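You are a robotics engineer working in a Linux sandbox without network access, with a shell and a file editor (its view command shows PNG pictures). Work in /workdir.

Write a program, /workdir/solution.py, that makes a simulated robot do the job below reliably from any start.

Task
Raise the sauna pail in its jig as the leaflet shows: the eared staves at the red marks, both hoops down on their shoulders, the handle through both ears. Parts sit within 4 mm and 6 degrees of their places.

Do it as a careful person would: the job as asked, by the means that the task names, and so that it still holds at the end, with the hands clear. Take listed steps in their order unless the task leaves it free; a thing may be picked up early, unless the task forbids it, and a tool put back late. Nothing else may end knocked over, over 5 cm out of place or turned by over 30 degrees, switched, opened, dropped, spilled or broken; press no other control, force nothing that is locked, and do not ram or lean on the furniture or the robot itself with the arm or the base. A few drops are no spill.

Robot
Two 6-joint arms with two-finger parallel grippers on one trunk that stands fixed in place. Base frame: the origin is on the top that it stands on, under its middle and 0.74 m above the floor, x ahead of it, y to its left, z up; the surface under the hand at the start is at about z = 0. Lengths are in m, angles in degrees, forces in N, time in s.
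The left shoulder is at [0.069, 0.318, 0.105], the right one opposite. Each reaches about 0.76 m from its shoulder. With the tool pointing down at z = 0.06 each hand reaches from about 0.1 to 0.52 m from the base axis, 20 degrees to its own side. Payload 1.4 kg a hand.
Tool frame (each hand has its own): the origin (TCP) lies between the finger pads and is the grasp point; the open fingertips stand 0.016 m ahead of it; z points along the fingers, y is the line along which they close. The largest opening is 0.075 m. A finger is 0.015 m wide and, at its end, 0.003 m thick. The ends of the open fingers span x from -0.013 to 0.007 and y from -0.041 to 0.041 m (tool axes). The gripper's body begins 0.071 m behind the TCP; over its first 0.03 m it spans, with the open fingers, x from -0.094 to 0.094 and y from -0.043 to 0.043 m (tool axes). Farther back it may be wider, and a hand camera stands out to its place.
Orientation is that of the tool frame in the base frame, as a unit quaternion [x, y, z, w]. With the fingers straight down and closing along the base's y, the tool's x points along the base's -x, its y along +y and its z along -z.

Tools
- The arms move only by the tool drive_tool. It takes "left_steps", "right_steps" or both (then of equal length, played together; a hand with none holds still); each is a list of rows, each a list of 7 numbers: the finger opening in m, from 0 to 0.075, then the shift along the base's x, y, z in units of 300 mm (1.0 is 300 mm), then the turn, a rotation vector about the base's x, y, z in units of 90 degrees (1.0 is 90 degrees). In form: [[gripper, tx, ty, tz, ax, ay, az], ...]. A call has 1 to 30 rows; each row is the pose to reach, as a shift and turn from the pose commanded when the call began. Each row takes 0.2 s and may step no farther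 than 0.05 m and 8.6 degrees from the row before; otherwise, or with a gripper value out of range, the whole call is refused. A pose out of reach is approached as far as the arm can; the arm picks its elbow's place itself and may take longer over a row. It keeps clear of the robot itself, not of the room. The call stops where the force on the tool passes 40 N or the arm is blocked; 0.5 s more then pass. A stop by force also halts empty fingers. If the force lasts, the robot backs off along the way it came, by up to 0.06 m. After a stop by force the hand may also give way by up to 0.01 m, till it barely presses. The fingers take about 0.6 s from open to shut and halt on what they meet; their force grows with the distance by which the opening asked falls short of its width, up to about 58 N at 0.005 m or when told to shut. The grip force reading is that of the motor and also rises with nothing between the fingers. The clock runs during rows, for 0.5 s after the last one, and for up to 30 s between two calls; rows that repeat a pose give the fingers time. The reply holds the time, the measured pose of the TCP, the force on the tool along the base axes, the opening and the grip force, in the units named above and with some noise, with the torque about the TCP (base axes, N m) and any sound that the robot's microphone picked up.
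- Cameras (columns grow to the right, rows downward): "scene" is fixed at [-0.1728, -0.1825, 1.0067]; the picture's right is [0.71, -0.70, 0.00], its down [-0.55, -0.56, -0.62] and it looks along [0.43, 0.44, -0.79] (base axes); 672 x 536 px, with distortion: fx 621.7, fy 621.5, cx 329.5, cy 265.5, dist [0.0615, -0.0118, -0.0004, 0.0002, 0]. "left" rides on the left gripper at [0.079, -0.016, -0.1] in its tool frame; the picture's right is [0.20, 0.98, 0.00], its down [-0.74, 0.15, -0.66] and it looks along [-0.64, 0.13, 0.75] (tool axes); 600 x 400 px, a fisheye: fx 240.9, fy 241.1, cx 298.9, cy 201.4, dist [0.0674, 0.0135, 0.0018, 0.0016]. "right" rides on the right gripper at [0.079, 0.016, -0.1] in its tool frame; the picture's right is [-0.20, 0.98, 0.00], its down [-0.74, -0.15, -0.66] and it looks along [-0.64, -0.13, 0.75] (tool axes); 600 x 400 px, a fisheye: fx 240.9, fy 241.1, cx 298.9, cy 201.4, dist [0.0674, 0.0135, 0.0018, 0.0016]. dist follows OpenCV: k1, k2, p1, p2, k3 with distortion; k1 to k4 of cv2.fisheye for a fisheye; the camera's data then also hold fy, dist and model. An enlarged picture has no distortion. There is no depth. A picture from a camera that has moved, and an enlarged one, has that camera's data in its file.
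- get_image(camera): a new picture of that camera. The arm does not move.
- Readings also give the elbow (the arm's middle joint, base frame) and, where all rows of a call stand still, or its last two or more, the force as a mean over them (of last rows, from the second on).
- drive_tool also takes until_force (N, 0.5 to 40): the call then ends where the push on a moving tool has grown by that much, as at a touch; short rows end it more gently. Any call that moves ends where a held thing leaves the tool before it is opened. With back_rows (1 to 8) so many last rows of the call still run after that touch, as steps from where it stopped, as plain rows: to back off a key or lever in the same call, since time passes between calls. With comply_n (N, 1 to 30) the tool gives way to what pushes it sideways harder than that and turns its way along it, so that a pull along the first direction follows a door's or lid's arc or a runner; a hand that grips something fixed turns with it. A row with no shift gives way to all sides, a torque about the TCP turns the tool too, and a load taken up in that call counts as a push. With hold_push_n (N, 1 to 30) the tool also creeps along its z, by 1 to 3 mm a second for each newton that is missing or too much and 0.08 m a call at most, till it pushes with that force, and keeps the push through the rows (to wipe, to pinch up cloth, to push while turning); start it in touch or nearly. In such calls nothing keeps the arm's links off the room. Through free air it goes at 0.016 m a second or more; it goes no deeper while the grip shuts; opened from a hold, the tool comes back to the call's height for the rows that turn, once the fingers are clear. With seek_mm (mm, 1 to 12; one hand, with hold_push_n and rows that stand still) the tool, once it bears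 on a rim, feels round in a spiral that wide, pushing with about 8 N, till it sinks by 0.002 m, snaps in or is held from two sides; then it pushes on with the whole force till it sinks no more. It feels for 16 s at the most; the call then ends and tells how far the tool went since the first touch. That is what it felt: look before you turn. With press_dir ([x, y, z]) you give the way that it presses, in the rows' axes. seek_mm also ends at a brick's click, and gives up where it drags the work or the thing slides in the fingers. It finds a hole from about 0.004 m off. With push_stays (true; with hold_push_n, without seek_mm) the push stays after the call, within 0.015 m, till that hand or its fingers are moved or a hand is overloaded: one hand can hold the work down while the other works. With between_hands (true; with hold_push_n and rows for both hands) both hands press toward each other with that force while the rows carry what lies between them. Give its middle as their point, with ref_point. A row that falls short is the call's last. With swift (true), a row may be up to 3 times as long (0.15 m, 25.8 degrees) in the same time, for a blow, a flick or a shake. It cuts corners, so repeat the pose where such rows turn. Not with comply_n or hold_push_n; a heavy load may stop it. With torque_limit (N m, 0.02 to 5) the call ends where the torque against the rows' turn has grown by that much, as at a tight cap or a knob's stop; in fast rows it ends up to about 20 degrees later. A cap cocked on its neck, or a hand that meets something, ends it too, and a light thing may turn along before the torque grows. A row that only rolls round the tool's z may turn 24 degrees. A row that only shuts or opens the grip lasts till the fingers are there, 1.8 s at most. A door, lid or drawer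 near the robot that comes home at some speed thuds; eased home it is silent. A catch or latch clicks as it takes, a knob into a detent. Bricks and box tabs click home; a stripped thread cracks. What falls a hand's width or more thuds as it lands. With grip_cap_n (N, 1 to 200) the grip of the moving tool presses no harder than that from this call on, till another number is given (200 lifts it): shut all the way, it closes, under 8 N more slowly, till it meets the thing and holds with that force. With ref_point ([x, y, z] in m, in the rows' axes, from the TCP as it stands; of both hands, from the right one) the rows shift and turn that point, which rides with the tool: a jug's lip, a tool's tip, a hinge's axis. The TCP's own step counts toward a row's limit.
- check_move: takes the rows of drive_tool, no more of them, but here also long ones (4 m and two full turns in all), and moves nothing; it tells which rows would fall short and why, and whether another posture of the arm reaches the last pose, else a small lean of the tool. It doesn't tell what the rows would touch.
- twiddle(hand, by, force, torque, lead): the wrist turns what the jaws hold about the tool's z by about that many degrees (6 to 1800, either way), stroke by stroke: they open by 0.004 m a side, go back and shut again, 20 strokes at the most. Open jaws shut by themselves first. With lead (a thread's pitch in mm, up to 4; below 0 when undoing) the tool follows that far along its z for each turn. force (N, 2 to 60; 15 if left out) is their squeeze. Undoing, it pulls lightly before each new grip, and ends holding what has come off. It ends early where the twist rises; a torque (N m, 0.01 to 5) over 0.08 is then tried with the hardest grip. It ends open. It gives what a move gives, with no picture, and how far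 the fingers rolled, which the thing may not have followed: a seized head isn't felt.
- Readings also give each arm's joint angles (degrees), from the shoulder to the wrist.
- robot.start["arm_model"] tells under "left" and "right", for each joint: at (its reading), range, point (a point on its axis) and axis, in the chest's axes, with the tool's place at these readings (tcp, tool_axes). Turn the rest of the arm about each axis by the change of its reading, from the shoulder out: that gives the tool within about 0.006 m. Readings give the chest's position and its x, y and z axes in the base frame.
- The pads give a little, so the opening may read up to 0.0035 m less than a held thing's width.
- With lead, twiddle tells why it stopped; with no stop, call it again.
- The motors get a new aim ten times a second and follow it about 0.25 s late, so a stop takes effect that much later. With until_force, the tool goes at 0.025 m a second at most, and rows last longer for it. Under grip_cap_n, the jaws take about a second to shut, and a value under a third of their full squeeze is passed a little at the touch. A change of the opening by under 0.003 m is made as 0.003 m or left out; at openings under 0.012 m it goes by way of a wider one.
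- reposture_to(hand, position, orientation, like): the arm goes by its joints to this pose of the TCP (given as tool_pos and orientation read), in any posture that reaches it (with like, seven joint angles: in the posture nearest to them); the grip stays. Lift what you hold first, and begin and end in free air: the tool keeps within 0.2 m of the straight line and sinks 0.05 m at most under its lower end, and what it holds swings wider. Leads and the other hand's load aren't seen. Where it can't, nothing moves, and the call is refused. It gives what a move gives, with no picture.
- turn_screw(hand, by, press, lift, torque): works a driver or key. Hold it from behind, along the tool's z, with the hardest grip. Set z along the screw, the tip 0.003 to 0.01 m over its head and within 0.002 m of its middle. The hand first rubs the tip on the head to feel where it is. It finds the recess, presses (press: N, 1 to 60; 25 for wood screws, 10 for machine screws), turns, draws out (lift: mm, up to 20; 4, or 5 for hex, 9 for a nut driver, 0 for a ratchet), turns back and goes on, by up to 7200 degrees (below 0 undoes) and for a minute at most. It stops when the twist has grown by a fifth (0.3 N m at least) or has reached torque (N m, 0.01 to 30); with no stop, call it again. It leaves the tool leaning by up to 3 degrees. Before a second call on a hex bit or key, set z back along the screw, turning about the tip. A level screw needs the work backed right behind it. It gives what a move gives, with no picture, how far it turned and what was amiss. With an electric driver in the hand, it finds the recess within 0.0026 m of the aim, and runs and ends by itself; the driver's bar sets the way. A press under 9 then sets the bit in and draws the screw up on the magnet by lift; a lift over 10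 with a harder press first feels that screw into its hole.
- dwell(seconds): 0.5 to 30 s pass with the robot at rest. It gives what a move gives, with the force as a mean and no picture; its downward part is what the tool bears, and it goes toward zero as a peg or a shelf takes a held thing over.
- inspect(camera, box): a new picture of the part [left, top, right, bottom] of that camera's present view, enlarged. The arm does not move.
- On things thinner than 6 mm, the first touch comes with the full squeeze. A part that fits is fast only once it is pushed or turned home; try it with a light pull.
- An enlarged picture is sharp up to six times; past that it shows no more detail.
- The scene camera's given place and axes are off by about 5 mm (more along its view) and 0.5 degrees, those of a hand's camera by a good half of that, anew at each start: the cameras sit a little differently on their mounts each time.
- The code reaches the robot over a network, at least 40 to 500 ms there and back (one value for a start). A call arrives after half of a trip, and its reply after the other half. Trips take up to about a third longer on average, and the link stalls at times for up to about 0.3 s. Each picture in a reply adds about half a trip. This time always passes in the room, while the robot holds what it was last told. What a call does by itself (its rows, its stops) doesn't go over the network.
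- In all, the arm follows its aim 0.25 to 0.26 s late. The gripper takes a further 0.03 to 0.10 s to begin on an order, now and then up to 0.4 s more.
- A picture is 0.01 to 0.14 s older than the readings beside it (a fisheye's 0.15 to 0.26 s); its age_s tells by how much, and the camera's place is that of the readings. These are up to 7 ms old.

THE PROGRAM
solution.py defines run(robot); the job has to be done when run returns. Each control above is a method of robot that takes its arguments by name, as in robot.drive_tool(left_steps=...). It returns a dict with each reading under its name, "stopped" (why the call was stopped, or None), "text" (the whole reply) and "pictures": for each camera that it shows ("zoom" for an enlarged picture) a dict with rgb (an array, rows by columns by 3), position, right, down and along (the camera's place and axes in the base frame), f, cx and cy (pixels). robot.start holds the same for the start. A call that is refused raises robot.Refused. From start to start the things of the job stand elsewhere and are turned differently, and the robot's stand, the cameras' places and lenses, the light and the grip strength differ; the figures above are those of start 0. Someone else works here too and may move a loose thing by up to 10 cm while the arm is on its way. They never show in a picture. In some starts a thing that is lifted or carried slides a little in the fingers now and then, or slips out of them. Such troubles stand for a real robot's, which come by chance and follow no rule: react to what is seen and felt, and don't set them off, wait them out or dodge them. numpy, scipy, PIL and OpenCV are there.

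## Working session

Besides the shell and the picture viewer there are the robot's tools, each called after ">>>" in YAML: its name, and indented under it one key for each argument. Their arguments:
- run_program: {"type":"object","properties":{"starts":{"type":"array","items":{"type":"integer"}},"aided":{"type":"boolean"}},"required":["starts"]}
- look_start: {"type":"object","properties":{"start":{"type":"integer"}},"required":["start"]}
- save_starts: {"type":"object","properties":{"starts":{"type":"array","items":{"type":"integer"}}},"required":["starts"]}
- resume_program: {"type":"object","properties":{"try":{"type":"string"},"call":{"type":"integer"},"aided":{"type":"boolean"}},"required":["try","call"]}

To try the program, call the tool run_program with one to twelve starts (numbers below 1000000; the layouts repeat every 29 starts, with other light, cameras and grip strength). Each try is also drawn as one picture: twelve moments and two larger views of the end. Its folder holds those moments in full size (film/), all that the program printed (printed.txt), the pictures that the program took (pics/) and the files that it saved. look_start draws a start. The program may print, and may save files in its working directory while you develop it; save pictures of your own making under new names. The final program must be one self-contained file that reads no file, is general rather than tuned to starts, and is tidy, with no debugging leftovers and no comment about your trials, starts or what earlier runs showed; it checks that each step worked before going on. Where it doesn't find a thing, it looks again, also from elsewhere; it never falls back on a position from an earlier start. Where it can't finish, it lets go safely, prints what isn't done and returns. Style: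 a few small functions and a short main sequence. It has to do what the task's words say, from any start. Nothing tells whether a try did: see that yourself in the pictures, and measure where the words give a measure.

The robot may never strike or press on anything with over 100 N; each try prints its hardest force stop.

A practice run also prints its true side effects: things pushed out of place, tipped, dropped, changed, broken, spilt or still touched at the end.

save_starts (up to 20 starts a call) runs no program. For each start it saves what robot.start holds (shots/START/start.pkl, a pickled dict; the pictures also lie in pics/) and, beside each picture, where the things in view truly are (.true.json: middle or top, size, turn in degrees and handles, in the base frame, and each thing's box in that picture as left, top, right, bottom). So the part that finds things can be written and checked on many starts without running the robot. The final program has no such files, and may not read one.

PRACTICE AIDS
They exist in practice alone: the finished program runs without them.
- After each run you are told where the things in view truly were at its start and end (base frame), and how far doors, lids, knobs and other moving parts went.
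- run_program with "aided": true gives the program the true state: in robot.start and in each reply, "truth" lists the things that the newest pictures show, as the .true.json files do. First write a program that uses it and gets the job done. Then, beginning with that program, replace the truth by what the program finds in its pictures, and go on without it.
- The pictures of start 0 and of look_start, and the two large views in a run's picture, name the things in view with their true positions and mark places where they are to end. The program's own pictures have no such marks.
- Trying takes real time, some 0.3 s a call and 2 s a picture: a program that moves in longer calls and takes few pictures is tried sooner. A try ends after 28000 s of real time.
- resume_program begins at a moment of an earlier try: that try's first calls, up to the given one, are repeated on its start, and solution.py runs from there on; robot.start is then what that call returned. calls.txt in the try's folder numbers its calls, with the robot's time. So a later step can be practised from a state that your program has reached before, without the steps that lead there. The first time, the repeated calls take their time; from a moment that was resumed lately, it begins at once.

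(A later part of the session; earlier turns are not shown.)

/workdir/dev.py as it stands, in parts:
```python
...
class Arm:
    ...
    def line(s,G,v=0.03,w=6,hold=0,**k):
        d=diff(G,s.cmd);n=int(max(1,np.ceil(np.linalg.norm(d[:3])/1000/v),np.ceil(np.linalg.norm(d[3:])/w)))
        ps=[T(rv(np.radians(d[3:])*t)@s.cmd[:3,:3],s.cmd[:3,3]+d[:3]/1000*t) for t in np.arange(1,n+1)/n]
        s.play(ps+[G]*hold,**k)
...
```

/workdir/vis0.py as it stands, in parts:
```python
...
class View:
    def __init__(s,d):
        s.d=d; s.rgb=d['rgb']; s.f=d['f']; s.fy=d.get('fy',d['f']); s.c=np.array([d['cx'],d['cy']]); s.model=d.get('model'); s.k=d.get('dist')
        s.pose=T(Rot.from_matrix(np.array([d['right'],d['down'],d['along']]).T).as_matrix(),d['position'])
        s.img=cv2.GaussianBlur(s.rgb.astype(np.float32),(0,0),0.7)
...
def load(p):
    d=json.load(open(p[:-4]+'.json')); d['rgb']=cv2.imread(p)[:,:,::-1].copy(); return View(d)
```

View /workdir/v/a.png

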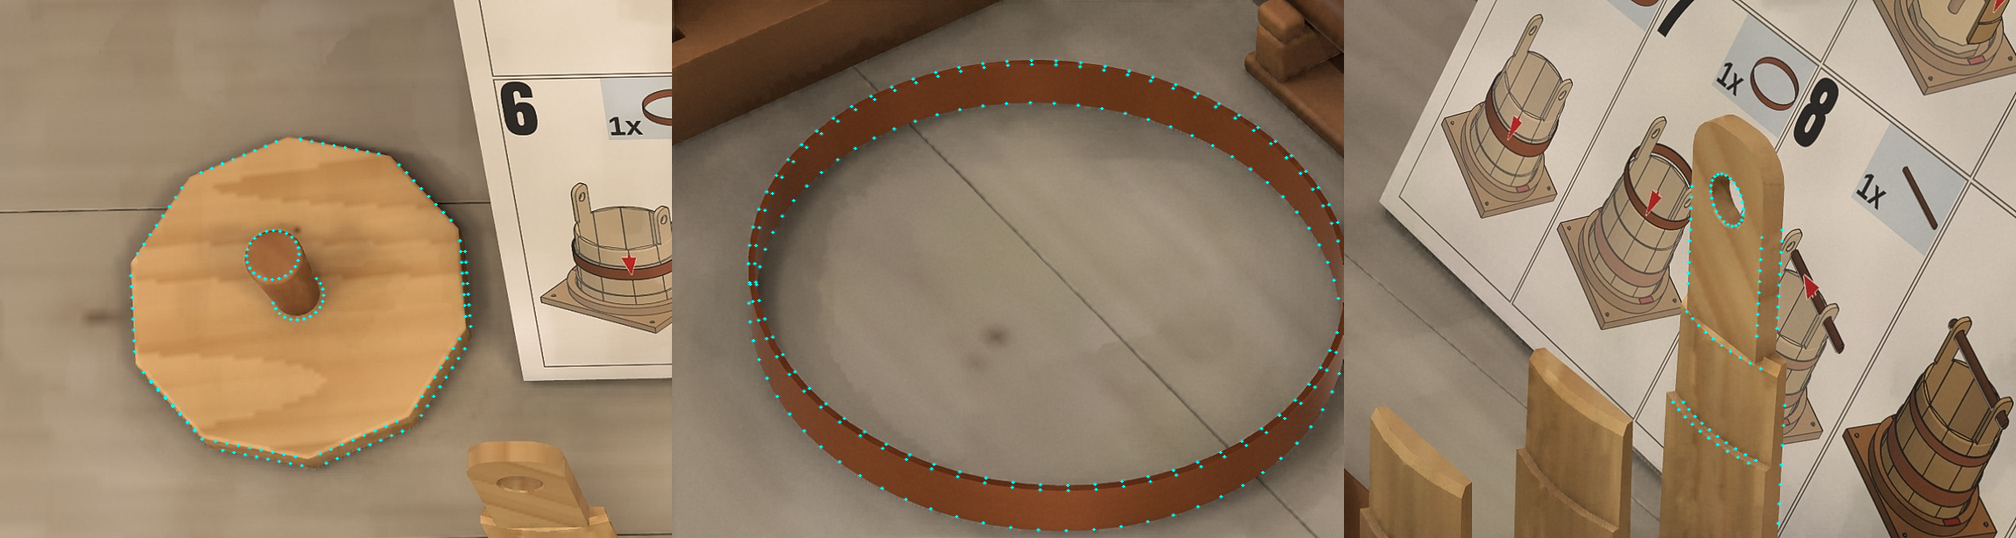

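```bash
mkdir -p /workdir/src && cd /workdir && cat > src/a_geo.py <<'EOF'
"""Raise the sauna pail in its jig with the left arm.

Lengths are in mm and angles in degrees. Poses are 4x4 matrices in the jig's frame: the origin
lies under the jig's middle and the red marks lie on the y axis. Models of the parts are fitted
to the edges in the hand camera's pictures; the same fits keep the arm's own errors calibrated.
"""
import itertools

import cv2
import numpy as np
from numpy.linalg import inv, norm
from scipy.ndimage import gaussian_filter1d
from scipy.spatial import ConvexHull

RNG = np.random.default_rng(0)


class Trouble(Exception):
    """A step that could not be done."""


# ---------------------------------------------------------------- poses

def frame(x=0, y=0, z=0, rx=0, ry=0, rz=0):
    """The pose with this position and rotation vector."""
    pose = np.eye(4)
    pose[:3, :3] = cv2.Rodrigues(np.radians([rx, ry, rz]))[0]
    pose[:3, 3] = x, y, z
    return pose


def offset(a, b):
    """The shift and the rotation vector that lead from pose b to pose a."""
    turn = cv2.Rodrigues(a[:3, :3] @ b[:3, :3].T)[0].ravel()
    return np.r_[a[:3, 3] - b[:3, 3], np.degrees(turn)]


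def moved(pose, step):
    """The pose after a shift and a turn about its own origin, both in the outer axes."""
    result = frame(0, 0, 0, *step[3:]) @ pose
    result[:3, 3] = pose[:3, 3] + step[:3]
    return result


def apply(pose, points):
    return points @ pose[:3, :3].T + pose[:3, 3]


def unit(vectors):
    return vectors / (norm(vectors, axis=-1, keepdims=True) + 1e-12)


# ---------------------------------------------------------------- shapes

def trace(points, closed=True, radius=0):
    """Samples along a polyline, as rows of position, direction and radius (for a rod's outline)."""
    points = np.array(points, float)
    ends = np.roll(points, -1, axis=0) if closed else points[1:]
    rows = []
    for a, b in zip(points, ends):
        count = int(norm(b - a) / 4) + 1
        rows += [[*(a + (b - a) * (i + 0.5) / count), *unit(b - a), radius] for i in range(count)]
    return np.array(rows)


def arc(radius, z, count=120, start=0, end=360):
    angles = np.radians(np.linspace(start, end, count, endpoint=end - start < 360))
    return np.c_[radius * np.cos(angles), radius * np.sin(angles), np.full(count, z)]


def circle(radius, z):
    return trace(arc(radius, z, max(24, int(radius * 1.6))))


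def decagon(apothem, z):
    return arc(apothem / np.cos(np.radians(18)), z, 10)


def rectangle(x0, x1, y0, y1, z):
    return np.array([(x0, y0, z), (x1, y0, z), (x1, y1, z), (x0, y1, z)], float)


def box(x0, x1, y0, y1, z0, z1):
    return rectangle(x0, x1, y0, y1, z0), rectangle(x0, x1, y0, y1, z1)


def ring(inner, outer, z0, z1):
    """A ring as a list of convex blocks."""
    return [[np.r_[arc(inner + 0.4, z, 2, a, a + 15), arc(outer, z, 2, a + 15, a)] for z in (z0, z1)]
            for a in range(0, 360, 15)]


class Part:
    """A rigid thing: convex blocks (each a lower and an upper outline) and the edges that show."""

    def __init__(self, name, blocks, edges=(), pose=np.eye(4)):
        self.name, self.pose = name, pose
        self.edges = np.vstack([np.zeros((0, 7)), *edges])
        hulls = [np.unique(ConvexHull(np.vstack(b)).equations.round(4), axis=0) for b in blocks]
        self.planes = np.array([np.resize(h, (max(map(len, hulls)), 4)) for h in hulls])
        lines = [line for block in blocks for line in (*block, *zip(*block))]
        wire = np.vstack([np.r_[trace(line, len(line) > 2)[:, :3], line] for line in lines])
        self.wire = wire[np.unique((wire / 2.5).round(), axis=0, return_index=True)[1]]
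        self.middle, self.half = (wire.max(0) + wire.min(0)) / 2, np.ptp(wire, axis=0) / 2

    def distance(self, points, limit):
        """The least distance of these points (in the part's frame) from the part, up to a limit."""
        near = points[(abs(points - self.middle) < self.half + limit).all(1)]
        if not len(near):
            return limit
        return min(limit, (self.planes[..., :3] @ near.T + self.planes[..., 3:]).max(1).min())

    def hides(self, eye, points):
        """Which of the points (in the part's frame) the part hides from the eye."""
        height = self.planes[..., :3] @ eye[:, None] + self.planes[..., 3:] + 0.3
        slope = self.planes[..., :3] @ (points - eye).T + 1e-9
        entry = np.where(slope < 0, -height / slope, 0).max(1)
        leave = np.where(slope > 0, -height / slope, 1).min(1)
        return (np.maximum(entry, 0) < np.minimum(leave, 1)).any(0)


def gap(a, pose_a, b, pose_b, limit):
    """The clearance between two parts, up to a limit."""
    a_in_b = inv(pose_b) @ pose_a
    if (abs(apply(a_in_b, a.middle) - b.middle) > b.half + abs(a_in_b[:3, :3]) @ a.half + limit).any():
        return limit
    return min(b.distance(apply(a_in_b, a.wire), limit), a.distance(apply(inv(a_in_b), b.wire), limit))

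EOF
cat > src/b_models.py <<'EOF'

# ---------------------------------------------------------------- the kit and the hand

FLOOR, PLATFORM, RIM = 12, 22, 28          # the jig's groove floor, middle and ring
INSIDE, STAVE_TOP, EAR_TOP, HOLE = 66, 125, 187, 168.5
SLOTS = [(x, y) for y in (170, -170) for x in (-74, -22, 30, 82, 134)]
MOUNT = frame(79, -16.4, -100.8)
MOUNT[:3, :3] = [[0.2037, -0.7380, -0.6433], [0.9790, 0.1535, 0.1339], [0, -0.6571, 0.7538]]


def make_jig():
    blocks = [box(-99.5, 99.5, -99.5, 99.5, 0, FLOOR), (decagon(65.6, 0), decagon(65.6, PLATFORM)),
              *ring(82.5, 96, 0, RIM)]
    edges = [trace(blocks[0][1]), trace(blocks[1][1]), circle(96, RIM), circle(83.8, RIM)]
    edges += [trace(rectangle(-16, 16, 84.5 * s, 94.5 * s, RIM)) for s in (1, -1)]
    for y in (170, -170):
        blocks.append(box(-98, 158, y - 35, y + 35, 0, RIM))
        edges.append(trace(blocks[-1][1]))
    edges += [trace(rectangle(x - 8.5, x + 8.5, y - 26.2, y + 26.2, RIM)) for x, y in SLOTS]
    return Part("jig", blocks, edges)


def make_stave(eared, pose):
    """The origin is the middle of the foot's inner edge; x points out of the pail."""
    def outline(radius, z):
        return np.r_[arc(radius, z, 7, -17.9, 17.9), [(INSIDE, 21.3, z), (INSIDE, -21.3, z)]] - (INSIDE, 0, 0)
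    steps = [(80.6, 0, 32), (77.4, 32, 92), (74.2, 92, 122.6)]
    blocks = [(outline(r, z0), outline(r, z1)) for r, z0, z1 in steps]
    blocks.append((outline(74.2, 122.6), outline(72, STAVE_TOP)))
    edges = [trace(outline(r, z)[:7], False) for r, z0, z1 in steps for z in (z0, z1)]
    edges += [trace([low[i], high[i]], False) for low, high in blocks[:3] for i in (0, 6, 7, 8)]
    edges += [trace(blocks[0][0][[6, 7, 8, 0]], False), trace(blocks[3][1])]
    if eared:
        head = [(0, -16, STAVE_TOP), *[(0, y, 171 + z) for z, y, _ in arc(16, 0, 9, -90, 90)], (0, 16, STAVE_TOP)]
        blocks.append((np.array(head), np.add(head, (7, 0, 0))))
        edges += [trace(face, False) for face in blocks[-1]]
        edges += [trace([(x, y, HOLE + z) for y, z, _ in arc(7.5, 0, 24)]) for x in (0, 7)]
    return Part("eared stave" if eared else "plain stave", blocks, edges, pose)


def make_bottom():
    blocks = [(decagon(65.5, 0), decagon(65.5, 10)), (arc(10, 10, 12), arc(10, 50, 12))]
    edges = [trace(blocks[0][0]), trace(blocks[0][1]), circle(10, 50)]
    edges += [trace([(0, 0, 12), (0, 0, 48)], False, r) for r in (10, -10)]
    return Part("bottom", blocks, edges)


def make_hoop(name, inner, height):
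    edges = [circle(r, z) for r in (inner, inner + 2.5) for z in (0, height)]
    hoop = Part(name, ring(inner, inner + 2.5, 0, height), edges)
    hoop.inner, hoop.height = inner, height
    return hoop


def make_handle():
    """The origin is the rod's middle; it runs along y."""
    def end(y, radius):
        return arc(radius, y, 16)[:, [0, 2, 1]]
    edges = [trace([(0, -88, 0), (0, 88, 0)], False, r) for r in (7, -7)]
    edges += [trace(end(y, 6)) for y in (-90, 90)]
    return Part("handle", [(end(-90, 7), end(90, 7))], edges)


def make_hand(opening):
    """The gripper and its camera in the tool's frame."""
    profile = [(16, -8, 5, 3), (1, -21, 5, 5.2), (-14, -33, 5, 8.6), (-26, -50, 5, 13.4),
               (-40, -94, 6, 19.5), (-65, -96, 8, 22)]
    blocks = [box(-96, 8, -43, 43, -101, -65), box(-80, -8, -36, 36, -200, -101),
              box(66, 106, -36, 4, -124, -81), box(-15, 70, -26, -6, -135, -108)]
    edges = []
    for side in (1, -1):
        y = opening / 2
        cuts = [rectangle(x0, x1, side * y, side * (y + thick), z) for z, x0, x1, thick in profile]
        blocks += zip(cuts, cuts[1:])
        outer = [(4.45, 4.59, 13), (4.51, 6.56, 2), (4.46, 8.79, -10), (4.84, 14.63, -25), (4.94, 21.95, -43)]
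        inner = [(-13.58, 1.62, 12), (-21.49, 1.62, 3), (-27.32, 1.62, -6), (-33.44, 1.62, -15)]
        edges += [trace(np.add(line, (0, y, 0)) * (1, side, 1), False) for line in (outer, inner)]
    return Part("hand", blocks, edges)

EOF
cat > src/c_vision.py <<'EOF'

# ---------------------------------------------------------------- pictures

class View:
    """A picture and its lens. Points and edges are given in the camera's frame."""

    def __init__(self, picture):
        self.fisheye = picture.get("model") == "fisheye"
        self.bend = picture.get("dist", [0])[:4 if self.fisheye else 2]
        self.focal = np.array([picture["f"], picture.get("fy", picture["f"])])
        self.centre = np.array([picture["cx"], picture["cy"]])
        self.stated = frame(*np.multiply(picture["position"], 1000))
        self.stated[:3, :3] = np.transpose([picture[k] for k in ("right", "down", "along")])
        self.image = np.log(cv2.GaussianBlur(picture["rgb"].astype(np.float32), (0, 0), 0.7) + 25)

    def project(self, points):
        flat = points[..., :2] / np.maximum(points[..., 2:], 1)
        radius = norm(flat, axis=-1, keepdims=True) + 1e-9
        angle = np.arctan(radius) if self.fisheye else np.minimum(radius, 1.2)
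        stretch = np.polyval([*self.bend[::-1], 1], angle ** 2)
        return flat / radius * angle * stretch * self.focal + self.centre

    def inside(self, pixels):
        return ((pixels > 4) & (pixels < np.subtract(self.image.shape[1::-1], 5))).all(-1)

    def outline(self, edges, pose):
        """The points, pixels and pixel normals of a part's edge samples."""
        points, along = apply(pose, edges[:, :3]), edges[:, 3:6] @ pose[:3, :3].T
        points = points + edges[:, 6:] * unit(np.cross(along, points))
        pixels = self.project(points)
        return points, pixels, unit(self.project(points + 0.1 * along) - pixels)[:, ::-1] * (1, -1)

    def contrast(self, pixels, normals, reach):
        """The colour contrast across each edge sample, in half-pixel steps to either side."""
        steps = np.arange(-reach - 1, reach + 1.1, 0.5)[:, None, None]
        beside = np.array([-1.5, 0, 1.5])[:, None] * (normals[:, ::-1] * (1, -1))[:, None, None]
        grid = pixels[:, None, None] + steps * normals[:, None, None] + beside
        grid = grid.reshape(len(pixels), -1, 2).astype(np.float32)
        colour = cv2.remap(self.image, grid, None, cv2.INTER_LINEAR, borderMode=cv2.BORDER_REPLICATE)
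        colour = colour.reshape(len(pixels), -1, 3, 3).mean(2)
        return norm(colour[:, 2:] - colour[:, :-2], axis=2)

    def visible(self, edges, pose, scenery):
        """The edge samples that none of the scenery (pairs of part and pose) hides."""
        points, pixels, _ = self.outline(edges, pose)
        shown = self.inside(pixels) & (points[:, 2] > 10)
        for part, place in scenery:
            back = inv(place)
            shown[shown] = ~part.hides(back[:3, 3], apply(back, points[shown]))
        return edges[shown]


def best_shift(contrast, slopes):
    """The change of parameters, of unit spread, that lays the edges on most contrast."""
    _, sizes, axes = np.linalg.svd(slopes, full_matrices=False)
    axes = axes[:6]
    slopes = slopes @ axes.T
    mean, cov = np.zeros(len(axes)), np.eye(len(axes))
    for _ in range(6):
        tries = RNG.multivariate_normal(mean, cov, 1500)
        blur = np.median(np.sqrt(np.sum(slopes @ cov * slopes, axis=1)))
        soft = gaussian_filter1d(np.minimum(contrast, 0.2), max(1, blur / 2), axis=1)
        index = np.clip(2 * tries @ slopes.T + soft.shape[1] / 2, 0, soft.shape[1] - 1).astype(int)
        score = soft[np.arange(len(soft)), index].mean(1) - 0.0003 * np.sum(tries ** 2, axis=1)
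        best = tries[np.argsort(-score)[:40]]
        mean, cov = best.mean(0), 1.3 * np.cov(best.T)
    return mean @ axes


def nearest_edges(contrast, reach):
    """How far off the nearest clear edge lies from each sample, and whether there is one."""
    steps = np.arange(-reach, reach + 0.1, 0.5)
    before, here, after = contrast[:, :-2], contrast[:, 1:-1], contrast[:, 2:]
    peaks = (here > after) & (here >= before) & (here > 0.03)
    score = peaks * np.minimum(here, 0.15) * np.exp(-(steps / reach) ** 2)
    between = 0.25 * (before - after) / np.minimum(before - 2 * here + after, -1e-9)
    return (steps + between)[np.arange(len(score)), score.argmax(1)], peaks.any(1)


def fit(view, part, place, cov, scenery):
    """Fit parameters, of prior covariance cov, on which the part's pose place(parameters) depends.

    Returns the parameters, their covariance and the share of the part's edges that were found.
    """
    root = np.linalg.cholesky(cov)
    eye = np.eye(len(cov))
    guess = np.zeros(len(cov))
    for scale, reach in [(1, 0), (0.5, 0), (0.25, 0), (0, 3), (0, 2), (0, 2)]:
        pose = place(root @ guess)
        edges = view.visible(part.edges, pose, scenery(pose))
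        if len(edges) < 15:
            return root @ guess, cov, 0
        edges = RNG.permutation(edges)[:400 if scale else 1000]
        _, pixels, normals = view.outline(edges, pose)
        shifted = [view.outline(edges, place(root @ (guess + 0.01 * e)))[1] for e in eye]
        slopes = 100 * np.sum((shifted - pixels) * normals, axis=2).T
        spread = scale * np.median(norm(slopes, axis=1))
        if spread > 1:
            contrast = view.contrast(pixels, normals, min(60, int(3 * spread) + 3))
            guess += scale * best_shift(contrast, scale * slopes)
        elif reach:
            misses, found = nearest_edges(view.contrast(pixels, normals, reach), reach)
            step = 0 * guess
            for _ in range(6):
                weights = found / (1 + (4 * (misses - slopes @ step) / reach) ** 2) * 16 / np.sqrt(len(edges))
                information = eye + slopes.T * weights @ slopes
                step = np.linalg.solve(information, slopes.T * weights @ misses - guess)
            guess += step
    share = np.mean(found & (abs(misses - slopes @ step) < 0.7))
    return root @ guess, root @ inv(information) @ root.T, share


def scan(view, camera, part, spots, turns, count=3):
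    """The likeliest poses of a part that stands level at one of the spots, turned by one of the turns."""
    across, down = (cv2.Sobel(view.image, cv2.CV_32F, *d) / 8 for d in ((1, 0), (0, 1)))
    angles = np.arange(12) * np.pi / 12
    maps = np.array([norm(across * np.cos(a) + down * np.sin(a), axis=2) for a in angles])
    maps = np.clip(maps - 2 * np.roll(maps, 6, axis=0), 0, 0.08)
    maps = np.array([cv2.GaussianBlur(cv2.dilate(m, np.ones((3, 3))), (0, 0), 1) for m in maps])
    world = inv(camera)
    spots = spots[view.inside(view.project(apply(world, spots)))]
    edges = RNG.permutation(part.edges)[:150]
    scores = np.zeros((len(turns), len(spots)))
    for score, turn in zip(scores, turns):
        for edge in edges:
            point, along = edge[:6].reshape(2, 3) @ frame(rz=turn)[:3, :3].T
            points, along = apply(world, spots + point), world[:3, :3] @ along
            points += edge[6] * unit(np.cross(along, points))
            pixels = view.project(points)
            dx, dy = (view.project(points + along) - pixels).T
            seen = view.inside(pixels)
            column, row = pixels[seen].round().astype(int).T
            score[seen] += maps[np.round(np.arctan2(dx, -dy)[seen] * 12 / np.pi).astype(int) % 12, row, column]
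    poses = []
    while scores.any() and len(poses) < count:
        turn, spot = np.unravel_index(scores.argmax(), scores.shape)
        poses.append(frame(*spots[spot], rz=turns[turn]))
        scores[:, norm(spots - spots[spot], axis=1) < 30] = 0
    return poses

EOF
cat > build.sh <<'EOF'
#!/bin/sh
cd /workdir; cat src/[a-y]_*.py > pail.py
EOF
chmod +x build.sh; ./build.sh; cat > t_scene.py <<'EOF'
from pail import *
import pickle,os,time,sys
np.set_printoptions(precision=1,suppress=True,linewidth=200)
jig=make_jig()
def kit():
    st=[make_stave(x==134,frame(x+7.3,y,6,rz=180)) for x,y in SLOTS]
    return st
staves=kit()
def placed(p):
    e=p.edges.copy();e[:,:3]=apply(p.pose,e[:,:3]);e[:,3:6]=e[:,3:6]@p.pose[:3,:3].T;return e
spots=np.array([(x,y,0) for x in range(100,600,5) for y in range(-100,750,5)],float)
for s in sorted(map(int,os.listdir('shots'))):
    if not os.path.exists(f'shots/{s}/start.pkl'): continue
    st=pickle.load(open(f'shots/{s}/start.pkl','rb'));v=View(st['pictures']['scene']);t=time.time()
    c=scan(v,v.stated,jig,spots,[-8,-4,0,4,8]);t1=time.time();out=[]
    for P in c:
        place=lambda z:inv(v.stated)@P@frame(*z)
        z,cov,sh=fit(v,jig,place,np.diag(np.array([6,6,6,.5,.5,2.])**2),lambda pose:[(jig,pose)]+[(p,pose@p.pose) for p in staves])
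        out.append((round(sh,2),offset(P@frame(*z),np.eye(4))))
    print(s,round(t1-t,1),round(time.time()-t1,1),out[0],[o[0] for o in out[1:]])
EOF
python3 t_scene.py
```

```text
0 3.4 0.5 (np.float64(0.84), array([308.7, 349. ,  -9.4,  -0.3,  -0.2,   0.2])) [np.float64(0.67), np.float64(0.38)]
2 3.5 0.4 (np.float64(0.66), array([296.7, 348.2,  -5. ,  -0.2,   0.1,   0. ])) [np.float64(0.41), np.float64(0.4)]
3 3.2 0.4 (np.float64(0.74), array([294.2, 360.2,  -5. ,   0.1,   0.4,  -0. ])) [np.float64(0.36), np.float64(0.48)]
5 3.1 0.4 (np.float64(0.8), array([307.7, 341.3,   1.8,  -0.1,  -0.3,  -0.4])) [np.float64(0.35), np.float64(0.43)]
6 3.3 0.4 (np.float64(0.64), array([299.7, 348.6,  -6.1,  -0. ,   0.2,  -0. ])) [np.float64(0.42), np.float64(0.67)]
7 3.0 0.3 (np.float64(0.79), array([308.5, 341.7,  -1.3,  -0.1,   0.1,  -0.6])) [np.float64(0.36), np.float64(0.43)]
8 3.0 0.3 (np.float64(0.8), array([302.5, 357.2,   0.3,   0.2,  -0. ,   0.1])) [np.float64(0.33), np.float64(0.46)]
9 3.1 0.4 (np.float64(0.78), array([294.8, 353.6,  -7.1,  -0.4,   0.3,   0.3])) [np.float64(0.78), np.float64(0.34)]
10 3.0 0.4 (np.float64(0.77), array([308.8, 346.1,   0.4,  -0.2,   0.1,   0. ])) [np.float64(0.77), np.float64(0.46)]
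11 3.3 0.4 (np.float64(0.78), array([322.8, 346.8,  -2.1,  -0.2,  -0.5,  -0.4])) [np.float64(0.34), np.float64(0.51)]
12 3.4 0.5 (np.float64(0.67), array([295.6, 345.4,   2.4,  -0. ,   0.3,   0.2])) [np.float64(0.5), np.float64(0.44)]
14 3.5 0.4 (np.float64(0.72), array([295.9, 339.7,  -5.5,  -0.1,   0.2,   0. ])) [np.float64(0.45), np.float64(0.3)]
15 3.4 0.4 (np.float64(0.68), array([301.1, 340.1,   1.9,  -0.3,  -0. ,   0.3])) [np.float64(0.48), np.float64(0.45)]
16 3.4 0.4 (np.float64(0.72), array([310.9, 336.6,  -2.3,  -0.3,   0. ,  -0.7])) [np.float64(0.39), np.float64(0.72)]
18 3.3 0.4 (np.float64(0.78), array([291.8, 353.5,   2.1,   0.4,   0.2,  -0.3])) [np.float64(0.79), np.float64(0.46)]
20 3.0 0.4 (np.float64(0.69), array([306.8, 344.4,  -9.2,  -0.2,   0.1,   0.1])) [np.float64(0.41), np.float64(0.37)]
21 3.4 0.4 (np.float64(0.79), array([303.6, 350.3,   0.5,  -0.1,  -0.2,  -0.1])) [np.float64(0.44), np.float64(0.36)]
22 3.6 0.5 (np.float64(0.66), array([326.9, 343.7,   1.8,  -0.1,  -0.1,  -0.2])) [np.float64(0.41), np.float64(0.42)]
23 3.7 0.4 (np.float64(0.73), array([294.6, 347.9,   5.5,  -0.1,   0.2,   0.2])) [np.float64(0.48), np.float64(0.73)]
24 3.4 0.4 (np.float64(0.83), array([295.5, 351.2,  -3.6,  -0.2,  -0. ,   0.3])) [np.float64(0.35), np.float64(0.83)]
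25 3.4 0.5 (np.float64(0.62), array([290.3, 351.2,  -2.3,  -0.1,   0.4,  -0.2])) [np.float64(0.38), np.float64(0.3)]
26 3.4 0.4 (np.float64(0.73), array([298.3, 361. ,   3.2,   0.5,   0. ,   0.2])) [np.float64(0.37), np.float64(0.47)]
28 3.7 0.6 (np.float64(0.86), array([291.3, 342.8,   0.9,   0.2,   0.2,  -0.4])) [np.float64(0.34), np.float64(0.38)]
30 4.7 0.6 (np.float64(0.64), array([301.1, 351.5,  -4.8,  -0.1,   0. ,  -0.4])) [np.float64(0.46), np.float64(0.27)]
33 4.1 0.4 (np.float64(0.73), array([316.9, 340.1,   0.8,  -0.1,   0.1,   0. ])) [np.float64(0.37), np.float64(0.41)]
42 3.9 0.5 (np.float64(0.65), array([310.7, 351.6, -13.1,   0. ,   0.1,   0.4])) [np.float64(0.45), np.float64(0.42)]
```

```bash
cd /workdir; cat > t_leaf.py <<'EOF'
from pail import *
import pickle,os,time,sys
np.set_printoptions(precision=1,suppress=True,linewidth=200)
jig=make_jig()
staves=[make_stave(x==134,frame(x+7.3,y,6,rz=180)) for x,y in SLOTS]
spots=np.array([(x,y,0) for x in range(250,350,5) for y in range(300,400,5)],float)
cams={};ims=[]
for s in sorted(map(int,os.listdir('shots'))):
    if not os.path.exists(f'shots/{s}/start.pkl'): continue
    st=pickle.load(open(f'shots/{s}/start.pkl','rb'));v=View(st['pictures']['scene'])
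    P=scan(v,v.stated,jig,spots,[0])[0]
    z,cov,sh=fit(v,jig,lambda z:inv(v.stated)@P@frame(*z),np.diag(np.array([6,6,6,.5,.5,1.])**2),lambda pose:[(jig,pose)]+[(p,pose@p.pose) for p in staves])
    C=inv(P@frame(*z))@v.stated;cams[s]=C
    # top view
    X,Y=np.meshgrid(np.arange(-250,550,2.5),np.arange(480,-480,-2.5));pts=np.stack([X,Y,0*X],-1)
    u=v.project(apply(inv(C),pts)).astype(np.float32)
    im=cv2.remap(st['pictures']['scene']['rgb'],u,None,cv2.INTER_LINEAR);cv2.putText(im,str(s),(5,20),0,.7,(255,255,0),2)
    for x in range(-200,550,100): cv2.line(im,(int((x+250)/2.5),0),(int((x+250)/2.5),8),(0,255,255))
    for y in range(-400,480,100): cv2.line(im,(0,int((480-y)/2.5)),(8,int((480-y)/2.5)),(0,255,255))
    ims.append(im[:,:,::-1])
pickle.dump(cams,open('scenecams.pkl','wb'))
cv2.imwrite('v/a.png',np.vstack([np.hstack(ims[i:i+6]) for i in (0,6,12)]))
EOF
python3 t_leaf.py
```

```text
(no output)
```

View /workdir/v/a.png

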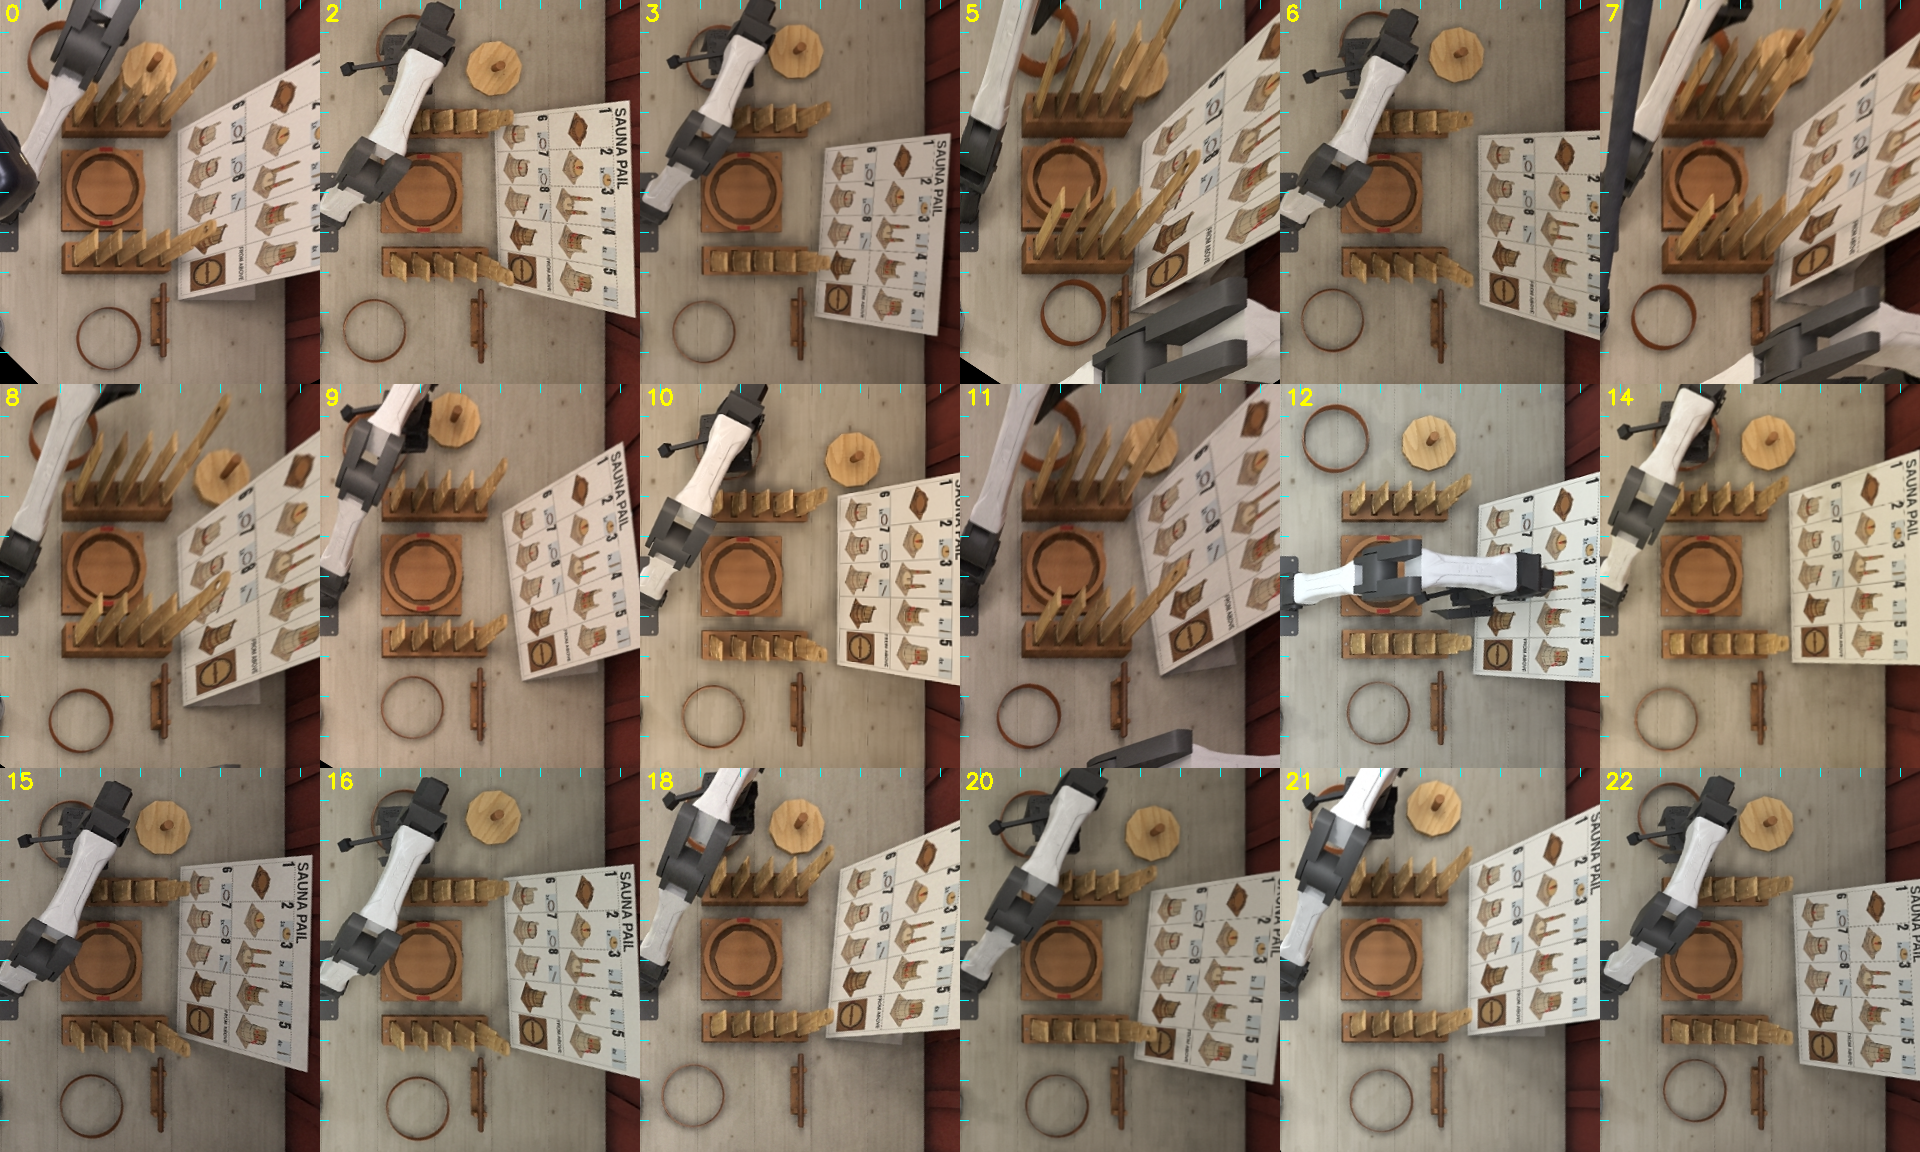

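```bash
cd /workdir; cat > t_leaf2.py <<'EOF'
from pail import *
import pickle,os,time,sys
np.set_printoptions(precision=1,suppress=True,linewidth=200)
cams=pickle.load(open('scenecams.pkl','rb'))
def board(w,d,h):
    face=[(0,-w,0),(0,w,0),(d,w,h),(d,-w,h)]
    return Part('leaflet',[(rectangle(0,2*d,-w,w,0),rectangle(d-1,d+1,-w,w,h))],[trace(face)])
V={s:View(pickle.load(open(f'shots/{s}/start.pkl','rb'))['pictures']['scene']) for s in cams}
spots=np.array([(x,y,0) for x in range(160,330,5) for y in range(-200,100,5)],float)
from scipy.optimize import least_squares
v=V[0];C=cams[0]
px=np.array([(487,318),(331,207),(382,77),(565,180)])
f=lambda p:(v.project(apply(inv(C)@frame(p[0],p[1],0,rz=p[2]),np.array([(0,-p[3],0),(0,p[3],0),(p[4],p[3],p[5]),(p[4],-p[3],p[5])])))-px).ravel()
r=least_squares(f,[200,-60,0,210,100,265]);print(r.x,r.fun)
for g in [(210,95,265),(210,110,265),(210,100,275),(210,100,255),tuple(r.x[3:])]:
  b=board(*g);out=[]
  for s in list(cams)[:10]:
    v=V[s];C=cams[s];P=scan(v,C,b,spots,range(-12,13,3))[0]
    z,cov,sh=fit(v,b,lambda z:inv(C)@P@frame(*z),np.diag(np.array([6,6,1,.2,.2,2.])**2),lambda pose:[])
    out.append(sh)
  print(g,np.round(out,2)*100)
EOF
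python3 t_leaf2.py
```

```text
[196.8 -61.5   0.6 209.  141.  267. ] [-1.3 -0.8  0.8  0.3 -0.9  0.2  1.3  0.3]
(210, 95, 265) [56. 63. 67. 49. 64. 57. 62. 56. 61. 61.]
(210, 110, 265) [59. 72. 73. 51. 73. 53. 47. 54. 70. 47.]
(210, 100, 275) [41. 67. 74. 43. 71. 44. 52. 61. 60. 47.]
(210, 100, 255) [54. 66. 68. 57. 70. 59. 57. 50. 59. 56.]
(np.float64(209.01516408116967), np.float64(140.95145460374786), np.float64(267.036686543374)) [78. 51. 72. 72. 56. 77. 74. 67. 65. 82.]
```

```bash
cd /workdir; cat >> t_leaf2.py <<'EOF'
print()
for g in [(210,125,265),(210,132,265),(210,140,265),(210,135,268),(210,140,270),(208,138,262)]:
  b=board(*g);out=[]
  for s in list(cams)[:14]:
    v=V[s];C=cams[s];P=scan(v,C,b,spots,range(-12,13,3))[0]
    z,cov,sh=fit(v,b,lambda z:inv(C)@P@frame(*z),np.diag(np.array([6,6,1,.2,.2,2.])**2),lambda pose:[])
    out.append(sh)
    if g==(210,140,265): print(s,offset(P@frame(*z),np.eye(4)))
  print(g,np.round(out,2)*100)
EOF
sed -i 's/^for g in \[(210,95.*/for g in []:/' t_leaf2.py; python3 t_leaf2.py
```

```text
[196.8 -61.5   0.6 209.  141.  267. ] [-1.3 -0.8  0.8  0.3 -0.9  0.2  1.3  0.3]

(210, 125, 265) [57. 64. 68. 50. 66. 48. 62. 57. 67. 46. 66. 64. 69. 68.]
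(210, 132, 265) [57. 56. 57. 57. 50. 60. 54. 51. 74. 70. 60. 57. 62. 61.]
0 [193.5 -59.6  -0.    0.5   0.1   0.4]
2 [189.5 -20.5   0.6  -0.1  -0.1   1.6]
3 [197.7 -99.5   0.9   0.1   0.1  -3.7]
5 [190.4 -90.5   3.3   0.7   0.5  -4. ]
6 [245.3 -67.8   0.7  -0.1   0.    0.4]
7 [212.1 -61.3   2.3   0.4   0.5  -5.7]
8 [ 199.  -116.2    0.1    0.5    0.3    2.4]
9 [228.3 -53.6   0.2   0.4   0.2   6.9]
10 [241.3  -9.6   0.7   0.   -0.2  -0.2]
11 [215.8 -43.7   1.9   0.6   0.4   9.1]
12 [243.1 -36.7   0.5   0.3   0.1  -0.2]
14 [224.2  -4.5   1.    0.1  -0.    1.2]
15 [194.6  24.1   1.   -0.1   0.1  -1.4]
16 [215.5  -3.8   1.1  -0.2  -0.1   2.3]
(210, 140, 265) [65. 75. 81. 48. 81. 55. 54. 76. 82. 65. 66. 81. 80. 77.]
(210, 135, 268) [79. 86. 73. 64. 78. 36. 43. 73. 81. 46. 78. 76. 70. 72.]
(210, 140, 270) [96. 88. 56. 69. 88. 72. 78. 68. 98. 78. 71. 67. 86. 75.]
(208, 138, 262) [42. 48. 52. 62. 54. 71. 62. 46. 54. 70. 44. 52. 63. 65.]
```

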